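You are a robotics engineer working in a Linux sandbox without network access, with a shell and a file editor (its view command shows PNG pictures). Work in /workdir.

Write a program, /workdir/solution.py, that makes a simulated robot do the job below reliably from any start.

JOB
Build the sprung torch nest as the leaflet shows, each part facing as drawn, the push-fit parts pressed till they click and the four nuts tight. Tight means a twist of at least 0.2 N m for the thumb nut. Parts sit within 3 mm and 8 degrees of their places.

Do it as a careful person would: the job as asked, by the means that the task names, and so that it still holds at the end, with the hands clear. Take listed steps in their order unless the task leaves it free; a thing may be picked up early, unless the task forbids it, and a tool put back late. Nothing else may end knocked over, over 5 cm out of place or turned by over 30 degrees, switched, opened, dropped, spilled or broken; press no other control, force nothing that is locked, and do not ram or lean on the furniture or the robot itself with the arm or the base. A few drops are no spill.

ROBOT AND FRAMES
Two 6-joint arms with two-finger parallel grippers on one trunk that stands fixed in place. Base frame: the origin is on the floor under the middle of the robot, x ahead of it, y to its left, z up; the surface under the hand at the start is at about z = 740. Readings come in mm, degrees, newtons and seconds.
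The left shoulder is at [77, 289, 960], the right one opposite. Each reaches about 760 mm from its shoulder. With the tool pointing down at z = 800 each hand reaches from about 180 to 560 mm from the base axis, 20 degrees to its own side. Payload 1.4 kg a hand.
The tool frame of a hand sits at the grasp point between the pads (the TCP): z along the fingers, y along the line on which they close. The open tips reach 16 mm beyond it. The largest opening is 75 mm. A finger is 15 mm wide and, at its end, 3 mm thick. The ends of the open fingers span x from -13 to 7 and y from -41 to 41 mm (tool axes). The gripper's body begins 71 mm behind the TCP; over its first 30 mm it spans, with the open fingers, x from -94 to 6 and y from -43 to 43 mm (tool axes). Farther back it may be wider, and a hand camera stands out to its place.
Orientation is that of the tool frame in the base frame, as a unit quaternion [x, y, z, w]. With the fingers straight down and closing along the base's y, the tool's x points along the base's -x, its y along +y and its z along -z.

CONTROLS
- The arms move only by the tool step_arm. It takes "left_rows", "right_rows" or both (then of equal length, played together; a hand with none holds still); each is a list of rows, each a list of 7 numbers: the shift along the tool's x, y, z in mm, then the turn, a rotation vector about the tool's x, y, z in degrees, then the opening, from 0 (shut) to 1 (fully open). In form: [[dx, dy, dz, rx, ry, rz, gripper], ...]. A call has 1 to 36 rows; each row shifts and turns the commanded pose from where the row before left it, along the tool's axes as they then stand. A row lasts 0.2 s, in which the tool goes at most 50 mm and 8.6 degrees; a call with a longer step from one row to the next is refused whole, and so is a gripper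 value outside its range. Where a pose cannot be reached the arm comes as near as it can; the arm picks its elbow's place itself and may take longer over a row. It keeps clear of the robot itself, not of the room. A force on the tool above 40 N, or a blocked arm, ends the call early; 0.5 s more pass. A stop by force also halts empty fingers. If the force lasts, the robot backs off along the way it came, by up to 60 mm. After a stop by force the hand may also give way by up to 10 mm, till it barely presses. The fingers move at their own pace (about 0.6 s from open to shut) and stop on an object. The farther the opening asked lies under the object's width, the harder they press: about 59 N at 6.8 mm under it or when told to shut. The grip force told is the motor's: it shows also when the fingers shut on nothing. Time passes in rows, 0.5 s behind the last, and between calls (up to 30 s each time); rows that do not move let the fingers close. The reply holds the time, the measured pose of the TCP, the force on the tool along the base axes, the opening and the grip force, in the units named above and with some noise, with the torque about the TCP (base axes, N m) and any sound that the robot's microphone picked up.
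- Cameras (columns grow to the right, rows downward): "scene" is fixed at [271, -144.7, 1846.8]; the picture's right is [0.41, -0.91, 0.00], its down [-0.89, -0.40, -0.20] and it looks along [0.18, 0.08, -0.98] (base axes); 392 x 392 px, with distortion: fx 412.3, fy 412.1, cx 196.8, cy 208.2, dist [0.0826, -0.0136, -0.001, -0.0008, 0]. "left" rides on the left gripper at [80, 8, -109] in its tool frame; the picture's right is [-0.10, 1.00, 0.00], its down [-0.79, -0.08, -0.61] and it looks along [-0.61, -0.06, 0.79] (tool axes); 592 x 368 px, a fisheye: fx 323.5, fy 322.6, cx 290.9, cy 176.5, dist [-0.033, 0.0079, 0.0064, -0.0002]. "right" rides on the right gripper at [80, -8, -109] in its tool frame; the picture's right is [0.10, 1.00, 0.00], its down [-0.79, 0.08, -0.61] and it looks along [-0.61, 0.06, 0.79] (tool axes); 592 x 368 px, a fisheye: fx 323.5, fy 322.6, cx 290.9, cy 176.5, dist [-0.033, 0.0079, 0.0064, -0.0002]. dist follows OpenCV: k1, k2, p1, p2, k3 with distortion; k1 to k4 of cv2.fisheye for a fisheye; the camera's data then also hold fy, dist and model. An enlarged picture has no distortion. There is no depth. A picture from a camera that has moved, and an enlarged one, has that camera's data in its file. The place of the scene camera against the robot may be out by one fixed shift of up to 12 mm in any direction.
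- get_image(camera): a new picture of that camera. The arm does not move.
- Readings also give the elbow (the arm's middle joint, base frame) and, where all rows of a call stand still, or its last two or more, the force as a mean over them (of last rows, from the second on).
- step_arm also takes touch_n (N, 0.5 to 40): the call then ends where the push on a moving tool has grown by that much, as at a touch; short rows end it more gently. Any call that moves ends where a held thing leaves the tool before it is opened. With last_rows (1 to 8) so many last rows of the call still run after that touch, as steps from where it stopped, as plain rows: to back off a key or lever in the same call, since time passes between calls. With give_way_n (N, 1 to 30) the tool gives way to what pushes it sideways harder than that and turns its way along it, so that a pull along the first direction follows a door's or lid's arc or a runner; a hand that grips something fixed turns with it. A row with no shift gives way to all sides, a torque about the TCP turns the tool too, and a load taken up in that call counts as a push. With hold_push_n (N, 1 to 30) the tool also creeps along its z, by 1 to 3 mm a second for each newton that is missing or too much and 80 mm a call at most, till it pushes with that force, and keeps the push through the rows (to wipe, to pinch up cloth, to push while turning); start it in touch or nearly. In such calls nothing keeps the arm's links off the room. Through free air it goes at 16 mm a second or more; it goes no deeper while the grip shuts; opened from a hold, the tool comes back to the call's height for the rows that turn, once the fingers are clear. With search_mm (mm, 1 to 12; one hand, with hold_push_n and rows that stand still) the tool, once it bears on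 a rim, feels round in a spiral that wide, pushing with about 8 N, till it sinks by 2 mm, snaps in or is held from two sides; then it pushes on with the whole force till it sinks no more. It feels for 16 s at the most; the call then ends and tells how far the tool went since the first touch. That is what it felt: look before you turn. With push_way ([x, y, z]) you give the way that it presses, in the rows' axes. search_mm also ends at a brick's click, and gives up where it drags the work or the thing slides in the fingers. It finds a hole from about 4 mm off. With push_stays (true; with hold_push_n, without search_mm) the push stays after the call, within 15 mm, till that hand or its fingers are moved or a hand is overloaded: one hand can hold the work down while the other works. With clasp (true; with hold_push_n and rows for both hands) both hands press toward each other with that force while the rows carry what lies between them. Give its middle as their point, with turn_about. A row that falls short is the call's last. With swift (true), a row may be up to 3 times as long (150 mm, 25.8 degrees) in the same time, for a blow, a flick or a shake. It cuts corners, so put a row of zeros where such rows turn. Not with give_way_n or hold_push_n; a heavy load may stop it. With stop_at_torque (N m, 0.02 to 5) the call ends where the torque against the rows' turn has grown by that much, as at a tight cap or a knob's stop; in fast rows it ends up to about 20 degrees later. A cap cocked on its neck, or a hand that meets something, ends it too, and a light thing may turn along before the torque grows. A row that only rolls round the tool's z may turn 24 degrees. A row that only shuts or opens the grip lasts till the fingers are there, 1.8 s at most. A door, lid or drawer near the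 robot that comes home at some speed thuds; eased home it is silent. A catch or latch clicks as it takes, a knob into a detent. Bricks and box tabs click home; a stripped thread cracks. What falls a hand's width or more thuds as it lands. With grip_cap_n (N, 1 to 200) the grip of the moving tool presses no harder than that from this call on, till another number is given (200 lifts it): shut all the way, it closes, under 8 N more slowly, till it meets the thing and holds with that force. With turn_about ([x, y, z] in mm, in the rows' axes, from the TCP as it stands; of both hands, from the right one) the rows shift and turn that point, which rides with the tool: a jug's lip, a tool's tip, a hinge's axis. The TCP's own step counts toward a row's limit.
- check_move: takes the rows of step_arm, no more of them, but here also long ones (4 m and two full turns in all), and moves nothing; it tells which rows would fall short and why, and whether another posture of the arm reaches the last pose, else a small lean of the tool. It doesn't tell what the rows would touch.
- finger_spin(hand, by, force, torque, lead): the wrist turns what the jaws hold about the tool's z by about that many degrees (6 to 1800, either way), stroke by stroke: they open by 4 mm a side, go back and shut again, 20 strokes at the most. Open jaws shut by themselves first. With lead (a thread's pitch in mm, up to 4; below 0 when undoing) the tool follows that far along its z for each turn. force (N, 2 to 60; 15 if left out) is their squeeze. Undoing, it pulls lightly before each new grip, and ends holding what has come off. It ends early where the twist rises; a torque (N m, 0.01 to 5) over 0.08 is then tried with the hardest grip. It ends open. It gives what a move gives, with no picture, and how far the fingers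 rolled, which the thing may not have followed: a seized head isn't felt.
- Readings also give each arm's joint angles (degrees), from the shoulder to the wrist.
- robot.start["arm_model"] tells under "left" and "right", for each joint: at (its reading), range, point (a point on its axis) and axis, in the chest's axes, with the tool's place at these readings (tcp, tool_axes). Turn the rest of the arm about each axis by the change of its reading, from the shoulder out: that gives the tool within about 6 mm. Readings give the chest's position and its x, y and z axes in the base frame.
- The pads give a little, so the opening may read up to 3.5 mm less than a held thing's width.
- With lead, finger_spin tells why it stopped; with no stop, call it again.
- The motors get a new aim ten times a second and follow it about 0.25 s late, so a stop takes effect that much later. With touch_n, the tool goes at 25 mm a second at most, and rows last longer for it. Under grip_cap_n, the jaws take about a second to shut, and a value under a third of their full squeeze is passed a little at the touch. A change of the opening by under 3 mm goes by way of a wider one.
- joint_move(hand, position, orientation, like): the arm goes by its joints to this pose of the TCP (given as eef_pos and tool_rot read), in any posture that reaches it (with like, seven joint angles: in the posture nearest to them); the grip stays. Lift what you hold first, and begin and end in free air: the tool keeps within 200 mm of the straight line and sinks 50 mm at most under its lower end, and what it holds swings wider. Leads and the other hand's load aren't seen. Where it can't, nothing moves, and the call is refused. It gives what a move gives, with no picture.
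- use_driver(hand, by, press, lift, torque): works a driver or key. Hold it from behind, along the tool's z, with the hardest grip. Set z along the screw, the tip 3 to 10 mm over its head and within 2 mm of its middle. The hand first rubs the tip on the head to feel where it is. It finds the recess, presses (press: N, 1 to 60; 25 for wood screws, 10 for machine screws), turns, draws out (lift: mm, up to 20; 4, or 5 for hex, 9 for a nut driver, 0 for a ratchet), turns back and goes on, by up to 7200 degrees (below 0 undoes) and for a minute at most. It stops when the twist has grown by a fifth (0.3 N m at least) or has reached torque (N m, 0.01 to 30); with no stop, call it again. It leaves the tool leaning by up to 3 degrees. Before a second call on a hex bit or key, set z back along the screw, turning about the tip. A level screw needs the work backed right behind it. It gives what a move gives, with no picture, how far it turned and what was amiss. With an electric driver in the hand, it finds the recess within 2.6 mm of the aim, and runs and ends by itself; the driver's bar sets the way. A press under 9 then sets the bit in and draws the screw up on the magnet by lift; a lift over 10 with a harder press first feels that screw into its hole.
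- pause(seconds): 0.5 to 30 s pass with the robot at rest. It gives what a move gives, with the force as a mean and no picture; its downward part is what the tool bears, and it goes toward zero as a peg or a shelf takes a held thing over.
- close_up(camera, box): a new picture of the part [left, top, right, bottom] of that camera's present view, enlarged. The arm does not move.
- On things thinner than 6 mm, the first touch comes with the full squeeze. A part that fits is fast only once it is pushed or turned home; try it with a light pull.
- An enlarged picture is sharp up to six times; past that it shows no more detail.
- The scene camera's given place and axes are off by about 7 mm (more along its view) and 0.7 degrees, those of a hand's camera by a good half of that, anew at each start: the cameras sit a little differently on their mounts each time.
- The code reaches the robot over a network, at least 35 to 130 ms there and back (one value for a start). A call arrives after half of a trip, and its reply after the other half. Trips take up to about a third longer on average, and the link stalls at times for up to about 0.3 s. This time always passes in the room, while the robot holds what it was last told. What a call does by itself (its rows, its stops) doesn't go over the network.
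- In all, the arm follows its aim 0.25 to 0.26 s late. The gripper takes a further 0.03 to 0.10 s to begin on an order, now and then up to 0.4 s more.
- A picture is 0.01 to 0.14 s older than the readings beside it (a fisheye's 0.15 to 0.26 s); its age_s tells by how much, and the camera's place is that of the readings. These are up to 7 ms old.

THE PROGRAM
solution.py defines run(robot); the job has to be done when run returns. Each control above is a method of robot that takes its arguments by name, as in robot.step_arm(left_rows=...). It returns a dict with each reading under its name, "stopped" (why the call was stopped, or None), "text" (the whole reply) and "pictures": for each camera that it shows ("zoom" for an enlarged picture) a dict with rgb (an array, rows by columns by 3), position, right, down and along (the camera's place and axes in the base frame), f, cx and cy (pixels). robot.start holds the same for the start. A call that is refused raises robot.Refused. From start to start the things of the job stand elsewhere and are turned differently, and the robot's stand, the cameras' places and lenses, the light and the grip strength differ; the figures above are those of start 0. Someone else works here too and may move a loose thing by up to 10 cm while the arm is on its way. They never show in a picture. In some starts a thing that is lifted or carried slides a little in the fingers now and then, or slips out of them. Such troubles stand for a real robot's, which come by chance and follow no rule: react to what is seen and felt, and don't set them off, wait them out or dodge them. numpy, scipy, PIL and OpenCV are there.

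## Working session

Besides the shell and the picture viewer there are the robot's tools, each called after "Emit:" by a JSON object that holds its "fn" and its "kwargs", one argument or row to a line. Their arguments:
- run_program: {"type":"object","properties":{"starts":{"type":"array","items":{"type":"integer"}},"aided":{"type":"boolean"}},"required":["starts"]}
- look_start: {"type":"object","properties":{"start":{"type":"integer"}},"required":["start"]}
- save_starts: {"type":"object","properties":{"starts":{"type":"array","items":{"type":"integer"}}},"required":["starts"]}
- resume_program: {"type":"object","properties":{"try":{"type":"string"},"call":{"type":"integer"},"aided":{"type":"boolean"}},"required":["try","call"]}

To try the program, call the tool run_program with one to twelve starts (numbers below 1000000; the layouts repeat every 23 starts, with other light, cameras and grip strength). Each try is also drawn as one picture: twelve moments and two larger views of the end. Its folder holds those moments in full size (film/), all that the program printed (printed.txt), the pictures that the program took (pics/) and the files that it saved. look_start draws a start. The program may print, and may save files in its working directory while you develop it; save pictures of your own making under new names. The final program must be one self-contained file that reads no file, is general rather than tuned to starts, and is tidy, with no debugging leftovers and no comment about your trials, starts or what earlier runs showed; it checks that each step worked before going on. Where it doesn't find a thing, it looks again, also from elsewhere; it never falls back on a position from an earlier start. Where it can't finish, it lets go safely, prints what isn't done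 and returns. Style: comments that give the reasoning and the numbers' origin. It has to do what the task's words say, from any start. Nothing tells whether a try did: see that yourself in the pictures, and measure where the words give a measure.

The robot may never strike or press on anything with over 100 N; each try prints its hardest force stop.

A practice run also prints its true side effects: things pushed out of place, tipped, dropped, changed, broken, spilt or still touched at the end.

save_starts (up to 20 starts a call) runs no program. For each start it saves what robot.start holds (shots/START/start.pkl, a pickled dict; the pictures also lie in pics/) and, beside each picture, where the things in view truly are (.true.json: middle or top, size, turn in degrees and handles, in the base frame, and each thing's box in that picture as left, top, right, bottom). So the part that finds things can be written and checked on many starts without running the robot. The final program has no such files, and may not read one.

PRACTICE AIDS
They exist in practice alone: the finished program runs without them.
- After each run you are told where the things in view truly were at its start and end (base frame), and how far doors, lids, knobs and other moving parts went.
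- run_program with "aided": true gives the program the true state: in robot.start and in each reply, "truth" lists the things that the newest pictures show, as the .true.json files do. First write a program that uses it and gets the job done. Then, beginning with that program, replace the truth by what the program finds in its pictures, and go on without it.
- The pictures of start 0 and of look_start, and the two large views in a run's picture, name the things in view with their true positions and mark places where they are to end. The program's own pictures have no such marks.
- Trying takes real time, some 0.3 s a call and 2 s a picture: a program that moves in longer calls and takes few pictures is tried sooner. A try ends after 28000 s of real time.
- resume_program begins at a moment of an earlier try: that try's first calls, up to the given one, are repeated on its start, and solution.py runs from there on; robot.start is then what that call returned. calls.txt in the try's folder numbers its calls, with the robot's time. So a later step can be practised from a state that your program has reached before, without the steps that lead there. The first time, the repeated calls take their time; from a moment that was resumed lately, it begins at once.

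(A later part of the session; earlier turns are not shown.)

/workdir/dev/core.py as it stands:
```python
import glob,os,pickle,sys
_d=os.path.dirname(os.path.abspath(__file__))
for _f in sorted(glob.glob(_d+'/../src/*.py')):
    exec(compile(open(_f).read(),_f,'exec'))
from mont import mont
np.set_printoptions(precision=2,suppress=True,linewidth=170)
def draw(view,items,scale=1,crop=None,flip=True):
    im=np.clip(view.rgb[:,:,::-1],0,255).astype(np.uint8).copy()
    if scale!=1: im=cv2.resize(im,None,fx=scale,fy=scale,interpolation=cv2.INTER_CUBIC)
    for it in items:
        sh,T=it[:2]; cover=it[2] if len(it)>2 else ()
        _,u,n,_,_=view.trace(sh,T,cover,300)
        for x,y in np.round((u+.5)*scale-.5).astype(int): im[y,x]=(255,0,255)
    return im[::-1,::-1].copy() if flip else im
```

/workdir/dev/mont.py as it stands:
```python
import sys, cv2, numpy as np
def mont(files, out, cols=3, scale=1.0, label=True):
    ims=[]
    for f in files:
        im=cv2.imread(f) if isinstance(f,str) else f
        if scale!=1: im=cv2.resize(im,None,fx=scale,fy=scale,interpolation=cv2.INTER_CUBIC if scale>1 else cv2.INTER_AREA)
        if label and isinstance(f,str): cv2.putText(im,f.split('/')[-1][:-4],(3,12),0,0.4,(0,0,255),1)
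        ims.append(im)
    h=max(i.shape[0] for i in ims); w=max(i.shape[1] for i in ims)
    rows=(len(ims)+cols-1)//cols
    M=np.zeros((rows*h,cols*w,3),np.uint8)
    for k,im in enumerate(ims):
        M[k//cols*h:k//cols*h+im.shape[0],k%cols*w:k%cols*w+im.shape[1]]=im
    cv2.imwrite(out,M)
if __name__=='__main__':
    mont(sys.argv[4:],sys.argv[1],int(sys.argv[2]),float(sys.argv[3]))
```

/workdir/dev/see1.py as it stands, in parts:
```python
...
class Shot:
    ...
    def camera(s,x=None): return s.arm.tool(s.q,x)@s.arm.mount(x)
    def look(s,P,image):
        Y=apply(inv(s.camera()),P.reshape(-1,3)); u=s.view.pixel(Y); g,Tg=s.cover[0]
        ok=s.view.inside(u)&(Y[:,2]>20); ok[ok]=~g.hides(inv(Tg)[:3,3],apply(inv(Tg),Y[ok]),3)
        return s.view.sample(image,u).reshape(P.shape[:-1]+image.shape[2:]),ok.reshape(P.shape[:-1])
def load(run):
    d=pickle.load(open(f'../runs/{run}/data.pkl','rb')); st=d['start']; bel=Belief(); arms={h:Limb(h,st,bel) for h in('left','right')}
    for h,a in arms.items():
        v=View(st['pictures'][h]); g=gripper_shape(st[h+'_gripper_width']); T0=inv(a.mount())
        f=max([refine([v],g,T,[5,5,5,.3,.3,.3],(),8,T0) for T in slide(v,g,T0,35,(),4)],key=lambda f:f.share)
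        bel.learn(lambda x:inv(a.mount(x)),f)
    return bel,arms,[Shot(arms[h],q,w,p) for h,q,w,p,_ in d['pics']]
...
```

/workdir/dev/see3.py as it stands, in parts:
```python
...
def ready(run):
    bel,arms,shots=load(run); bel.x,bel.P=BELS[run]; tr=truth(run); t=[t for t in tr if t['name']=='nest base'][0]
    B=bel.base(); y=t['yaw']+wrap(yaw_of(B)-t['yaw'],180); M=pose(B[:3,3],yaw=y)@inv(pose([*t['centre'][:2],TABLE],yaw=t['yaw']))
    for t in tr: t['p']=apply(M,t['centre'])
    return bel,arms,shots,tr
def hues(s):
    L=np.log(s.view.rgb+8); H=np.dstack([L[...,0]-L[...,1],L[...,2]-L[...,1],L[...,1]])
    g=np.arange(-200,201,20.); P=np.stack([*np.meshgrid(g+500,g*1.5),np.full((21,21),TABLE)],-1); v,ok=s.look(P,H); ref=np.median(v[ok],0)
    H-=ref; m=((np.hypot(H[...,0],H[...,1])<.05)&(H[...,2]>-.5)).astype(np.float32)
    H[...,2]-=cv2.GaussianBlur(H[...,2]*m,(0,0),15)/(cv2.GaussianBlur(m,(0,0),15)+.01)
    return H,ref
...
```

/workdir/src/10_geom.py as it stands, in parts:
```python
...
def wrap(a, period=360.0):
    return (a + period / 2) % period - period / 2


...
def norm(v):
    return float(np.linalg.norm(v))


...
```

View /workdir/v/a.png

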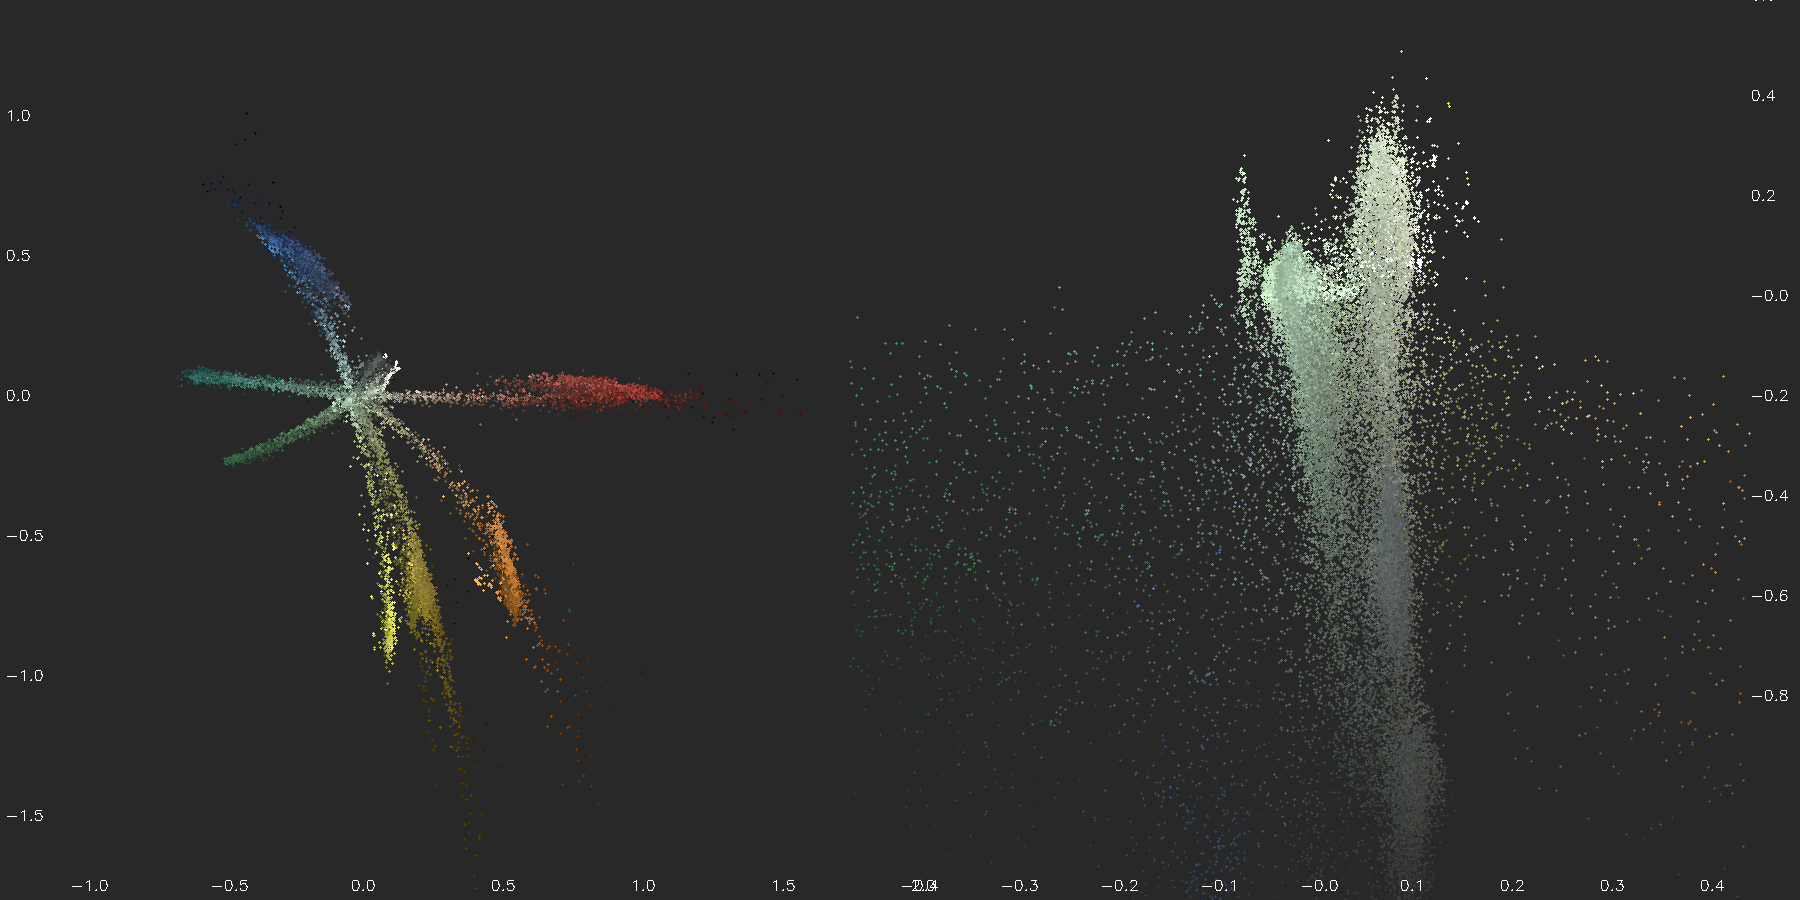

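View /workdir/v/b.png

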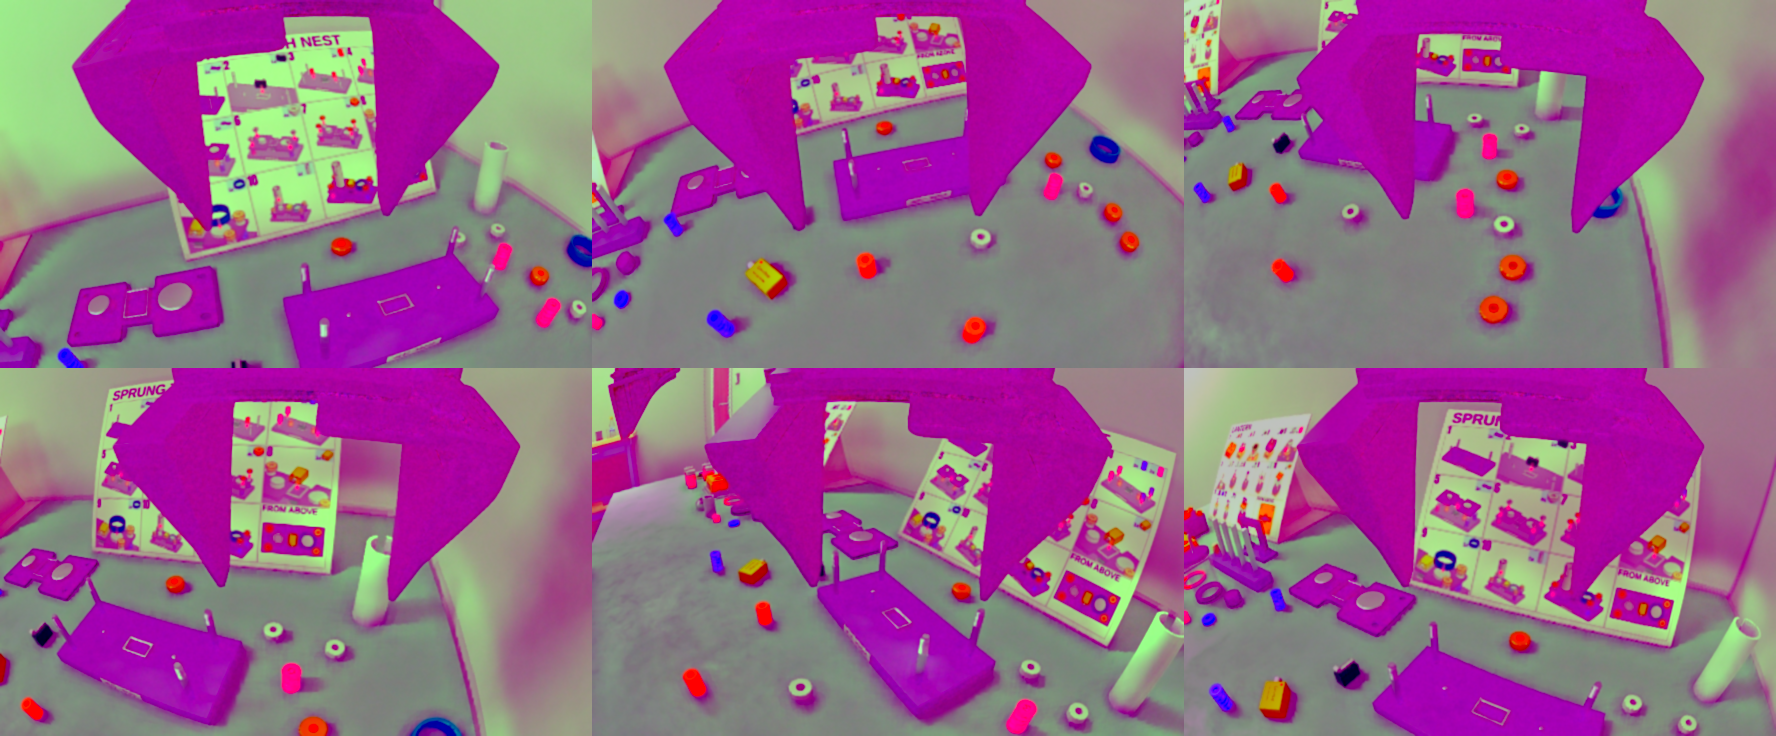

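```bash
cd /workdir/dev; cat > see4.py <<'E'
from see3 import *
# name: shape, hue, count, levels, inner radius, outer radius
K={'switch':('switch',-155,1,(6,12),0,8,16),'buffer':('buffer',-50,2,(6,12,22),0,8,9),'red':('spring',0,2,(6,12,22),0,8,10),'blue':('spring',115,2,(6,12,22),0,8,10),
   'bush':('bush',None,4,(12,),0,11,11),'nut':('nut',-73,4,(6,12),0,12,13),'sensor':('sensor',-83,1,(6,12),0,15,24),'ring':('ring',174,1,(6,12),19,26,26),'tube':('tube',None,1,(12,22,55,95),0,17,20)}
def likeness(H,hue):
    if hue is None: return np.clip((H[...,0]-.02)/.025,0,1)*np.clip((H[...,2]+.25)/.2,0,1)*(H[...,0]<.2)*(H[...,1]>-.08)
    off=np.abs(wrap(np.degrees(np.arctan2(H[...,1],H[...,0]))-hue)); w=7 if -90<hue<-60 else 14
    return np.clip((np.hypot(H[...,0],H[...,1])-.12)/.15,0,1)*np.clip(2-2*off/w,0,1)
C=4.; GX,GY=np.arange(220,840,C),np.arange(-540,440,C)
def disc(r0,r1):
    k=np.arange(-14,15)*C; d=np.hypot(*np.meshgrid(k,k)); m=((d>=r0)&(d<=r1)).astype(np.float32); return m/m.sum()
def votes(shots):
    planes={}
    for s in shots: s.H=hues(s)[0]
    for z in(6,12,22,55,95):
        P=np.stack([*np.meshgrid(GX,GY,indexing='ij'),np.full((len(GX),len(GY)),TABLE+z)],-1); planes[z]=[]
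        for s in shots:
            v,ok=s.look(P,s.H); planes[z].append((v,ok*(300/np.linalg.norm(P-s.camera()[:3,3],axis=-1))**2))
    out={}
    for n,(sh,hue,cnt,levels,r0,r1,r2) in K.items():
        M=[(sum(likeness(v,hue)*w for v,w in planes[z])/(sum(w for v,w in planes[z])+.15)).astype(np.float32) for z in levels]
        inside=np.min([cv2.filter2D(m,-1,disc(r0,r1)) for m in M],0); S=inside-cv2.filter2D(M[0],-1,disc(r2+10,r2+22))
        tops=np.argwhere(S>=cv2.dilate(S,np.ones((9,9)))); tops=sorted(tops,key=lambda k:-S[tuple(k)])[:cnt+3]
        out[n]=[(S[i,j],np.array([GX[i],GY[j],TABLE])) for i,j in tops]
    return out
if __name__=='__main__':
    for run in RUNS:
        bel,arms,shots,tr=ready(run); t0=time.time(); out=votes(shots); print(run,'%.1fs'%(time.time()-t0))
        line=''
        for n,c in out.items():
            tp=[t['p'][:2] for t in tr if K[n][0] in t['name']]; line+=' %s:'%n
            for k,(v,p) in enumerate(c[:K[n][2]+1]):
                d=min([norm(p[:2]-q) for q in tp]+[999]); line+=('|' if k==K[n][2] else ' ')+'%.2f'%v+('(%.0f)'%d if d<20 else '(%.0f,%.0f)'%tuple(p[:2]) if v>.2 else '')
        print(line)
E
python3 see4.py
```

```text
016_start0 3.2s
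 switch: 0.66(8)|0.00 buffer: 0.72(2) 0.71(3)|0.09 red: 0.83(2) 0.79(8)|0.02 blue: 0.67(4) 0.61(3)|0.51(484,396) bush: 0.86(652,76) 0.82(2) 0.81(4) 0.80(656,176)|0.78(4) nut: 0.59(624,-244) 0.54(7) 0.25(292,-144) 0.24(3)|0.19(6) sensor: 0.81(280,-164)|0.04 ring: 0.66(564,-348)|0.14 tube: 0.58(428,-276)|0.39(736,-40)
016_start1 3.3s
 switch: 0.54(6)|0.00 buffer: 0.75(1) 0.72(1)|0.09 red: 0.85(3) 0.84(3)|0.64(448,404) blue: 0.69(2) 0.50(2)|0.49(480,348) bush: 0.87(1) 0.82(652,88) 0.81(3) 0.81(3)|0.81(2) nut: 0.63(2) 0.62(520,-300) 0.48(3) 0.47(5)|0.19 sensor: 0.83(584,-392)|0.04 ring: 0.72(660,-248)|0.18 tube: 0.46(752,-412)|0.42(320,436)
016_start2 3.6s
 switch: 0.75(8)|0.00 buffer: 0.74(3) 0.68(1)|0.05 red: 0.86(1) 0.83(4)|0.10 blue: 0.66(4) 0.66(2)|0.55(524,392) bush: 0.83(2) 0.82(3) 0.81(1) 0.78(2)|0.76(708,96) nut: 0.59(2) 0.59(5) 0.54(328,-212) 0.46(10)|0.23(712,-100) sensor: 0.72(724,-120)|0.00 ring: 0.71(676,-248)|0.19 tube: 0.62(720,-176)|0.38(776,-48)
016_start5 3.4s
 switch: 0.70(9)|0.00 buffer: 0.75(6) 0.67(4)|0.08 red: 0.86(3) 0.85(1)|0.64(444,400) blue: 0.74(3) 0.66(7)|0.55(476,344) bush: 0.84(1) 0.83(2) 0.82(3) 0.81(3)|0.77(612,156) nut: 0.69(1) 0.57(4) 0.57(392,-112) 0.49(3)|0.23(636,12) sensor: 0.83(644,-8)|0.05 ring: 0.77(648,-192)|0.16 tube: 0.61(380,-408)|0.35(740,-48)
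016_start6 3.2s
 switch: 0.64(11)|0.00 buffer: 0.72(5) 0.66(6)|0.15 red: 0.85(4) 0.73(2)|0.01 blue: 0.75(2) 0.54(1)|0.50(476,396) bush: 0.86(1) 0.85(648,116) 0.84(3) 0.82(0)|0.74(652,224) nut: 0.66(520,-248) 0.63(2) 0.59(3) 0.59(5)|0.19 sensor: 0.85(692,-20)|0.04 ring: 0.75(420,-184)|0.15 tube: 0.61(484,-324)|0.38(736,-48)
016_start8 3.2s
 switch: 0.70(8)|0.00 buffer: 0.81(2) 0.79(1)|0.08 red: 0.83(1) 0.76(2)|0.66(448,400) blue: 0.74(2) 0.67(4)|0.44(476,344) bush: 0.89(2) 0.88(660,116) 0.85(2) 0.84(4)|0.84(3) nut: 0.69(2) 0.69(2) 0.54(672,-96) 0.54(7)|0.42(240,88) sensor: 0.48(240,68)|0.05 ring: 0.73(532,-292)|0.16 tube: 0.67(552,-404)|0.38(724,-44)
016_start10 2.8s
 switch: 0.76(10)|0.00 buffer: 0.74(2) 0.68(4)|0.13 red: 0.84(2) 0.81(1)|0.04 blue: 0.71(2) 0.63(3)|0.47(476,396) bush: 0.93(616,256) 0.85(2) 0.75(1) 0.72(624,152)|0.72(0) nut: 0.75(4) 0.72(388,-276) 0.71(3) 0.70(3)|0.19 sensor: 0.94(592,-276)|0.06 ring: 0.69(348,-360)|0.14 tube: 0.61(652,-116)|0.41(616,264)
016_start11 2.7s
 switch: 0.74(11)|0.00 buffer: 0.83(3) 0.69(6)|0.11 red: 0.81(0) 0.81(1)|0.05 blue: 0.69(9) 0.68(1)|0.55(480,396) bush: 0.80(5) 0.78(660,172) 0.77(3) 0.76(1)|0.76(2) nut: 0.66(4) 0.61(484,-252) 0.59(4) 0.51(9)|0.34(460,184) sensor: 0.72(444,164)|0.04 ring: 0.71(472,-380)|0.08 tube: 0.71(652,-312)|0.40(732,12)
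015_start3 3.0s
 switch: 0.44(6)|0.42(14) buffer: 0.68(7) 0.59(2)|0.11 red: 0.88(3) 0.87(2)|0.77(460,400) blue: 0.76(2) 0.75(3)|0.66(488,352) bush: 0.86(672,92) 0.79(4) 0.77(2) 0.74(5)|0.65(652,196) nut: 0.61(2) 0.61(440,-196) 0.57(2) 0.56(7)|0.21(812,108) sensor: 0.83(428,-132)|0.01 ring: 0.71(328,-196)|0.17 tube: 0.56(676,-200)|0.39(388,-404)
015_start7 3.6s
 switch: 0.52(10)|0.00 buffer: 0.78(4) 0.72(3)|0.10 red: 0.84(4) 0.83(5)|0.79(460,356) blue: 0.74(1) 0.69(3)|0.59(488,300) bush: 0.85(1) 0.84(1) 0.79(1) 0.73(1)|0.67(640,40) nut: 0.58(2) 0.51(332,-456) 0.50(7) 0.49(1)|0.23(816,-348) sensor: 0.87(532,-336)|0.04 ring: 0.75(628,-364)|0.17 tube: 0.64(636,-460)|0.42(608,-540)
015_start9 3.5s
 switch: 0.64(10)|0.00 buffer: 0.80(3) 0.75(4)|0.05 red: 0.79(2) 0.74(4)|0.68(492,404) blue: 0.73(4) 0.72(5)|0.62(520,352) bush: 0.83(4) 0.82(3) 0.82(3) 0.71(688,72)|0.59(696,180) nut: 0.63(9) 0.63(384,-256) 0.55(4) 0.45(12)|0.19 sensor: 0.76(520,152)|0.00 ring: 0.78(460,-212)|0.13 tube: 0.65(580,-412)|0.34(776,-76)
```

```bash
cd /workdir/dev; cat > t1.py <<'E'
from core import *
ims=[]
for n,idx in((8,(0,4,9)),(0,(5,6,7))):
    d=pickle.load(open(f'../runs/016_start{n}/data.pkl','rb'))
    ims+=[d['pics'][i][3]['rgb'][::-1,::-1,::-1].copy() for i in idx]
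mont(ims,'../v/a.png',3,1)
E
python3 t1.py
```

```text
(no output)
```

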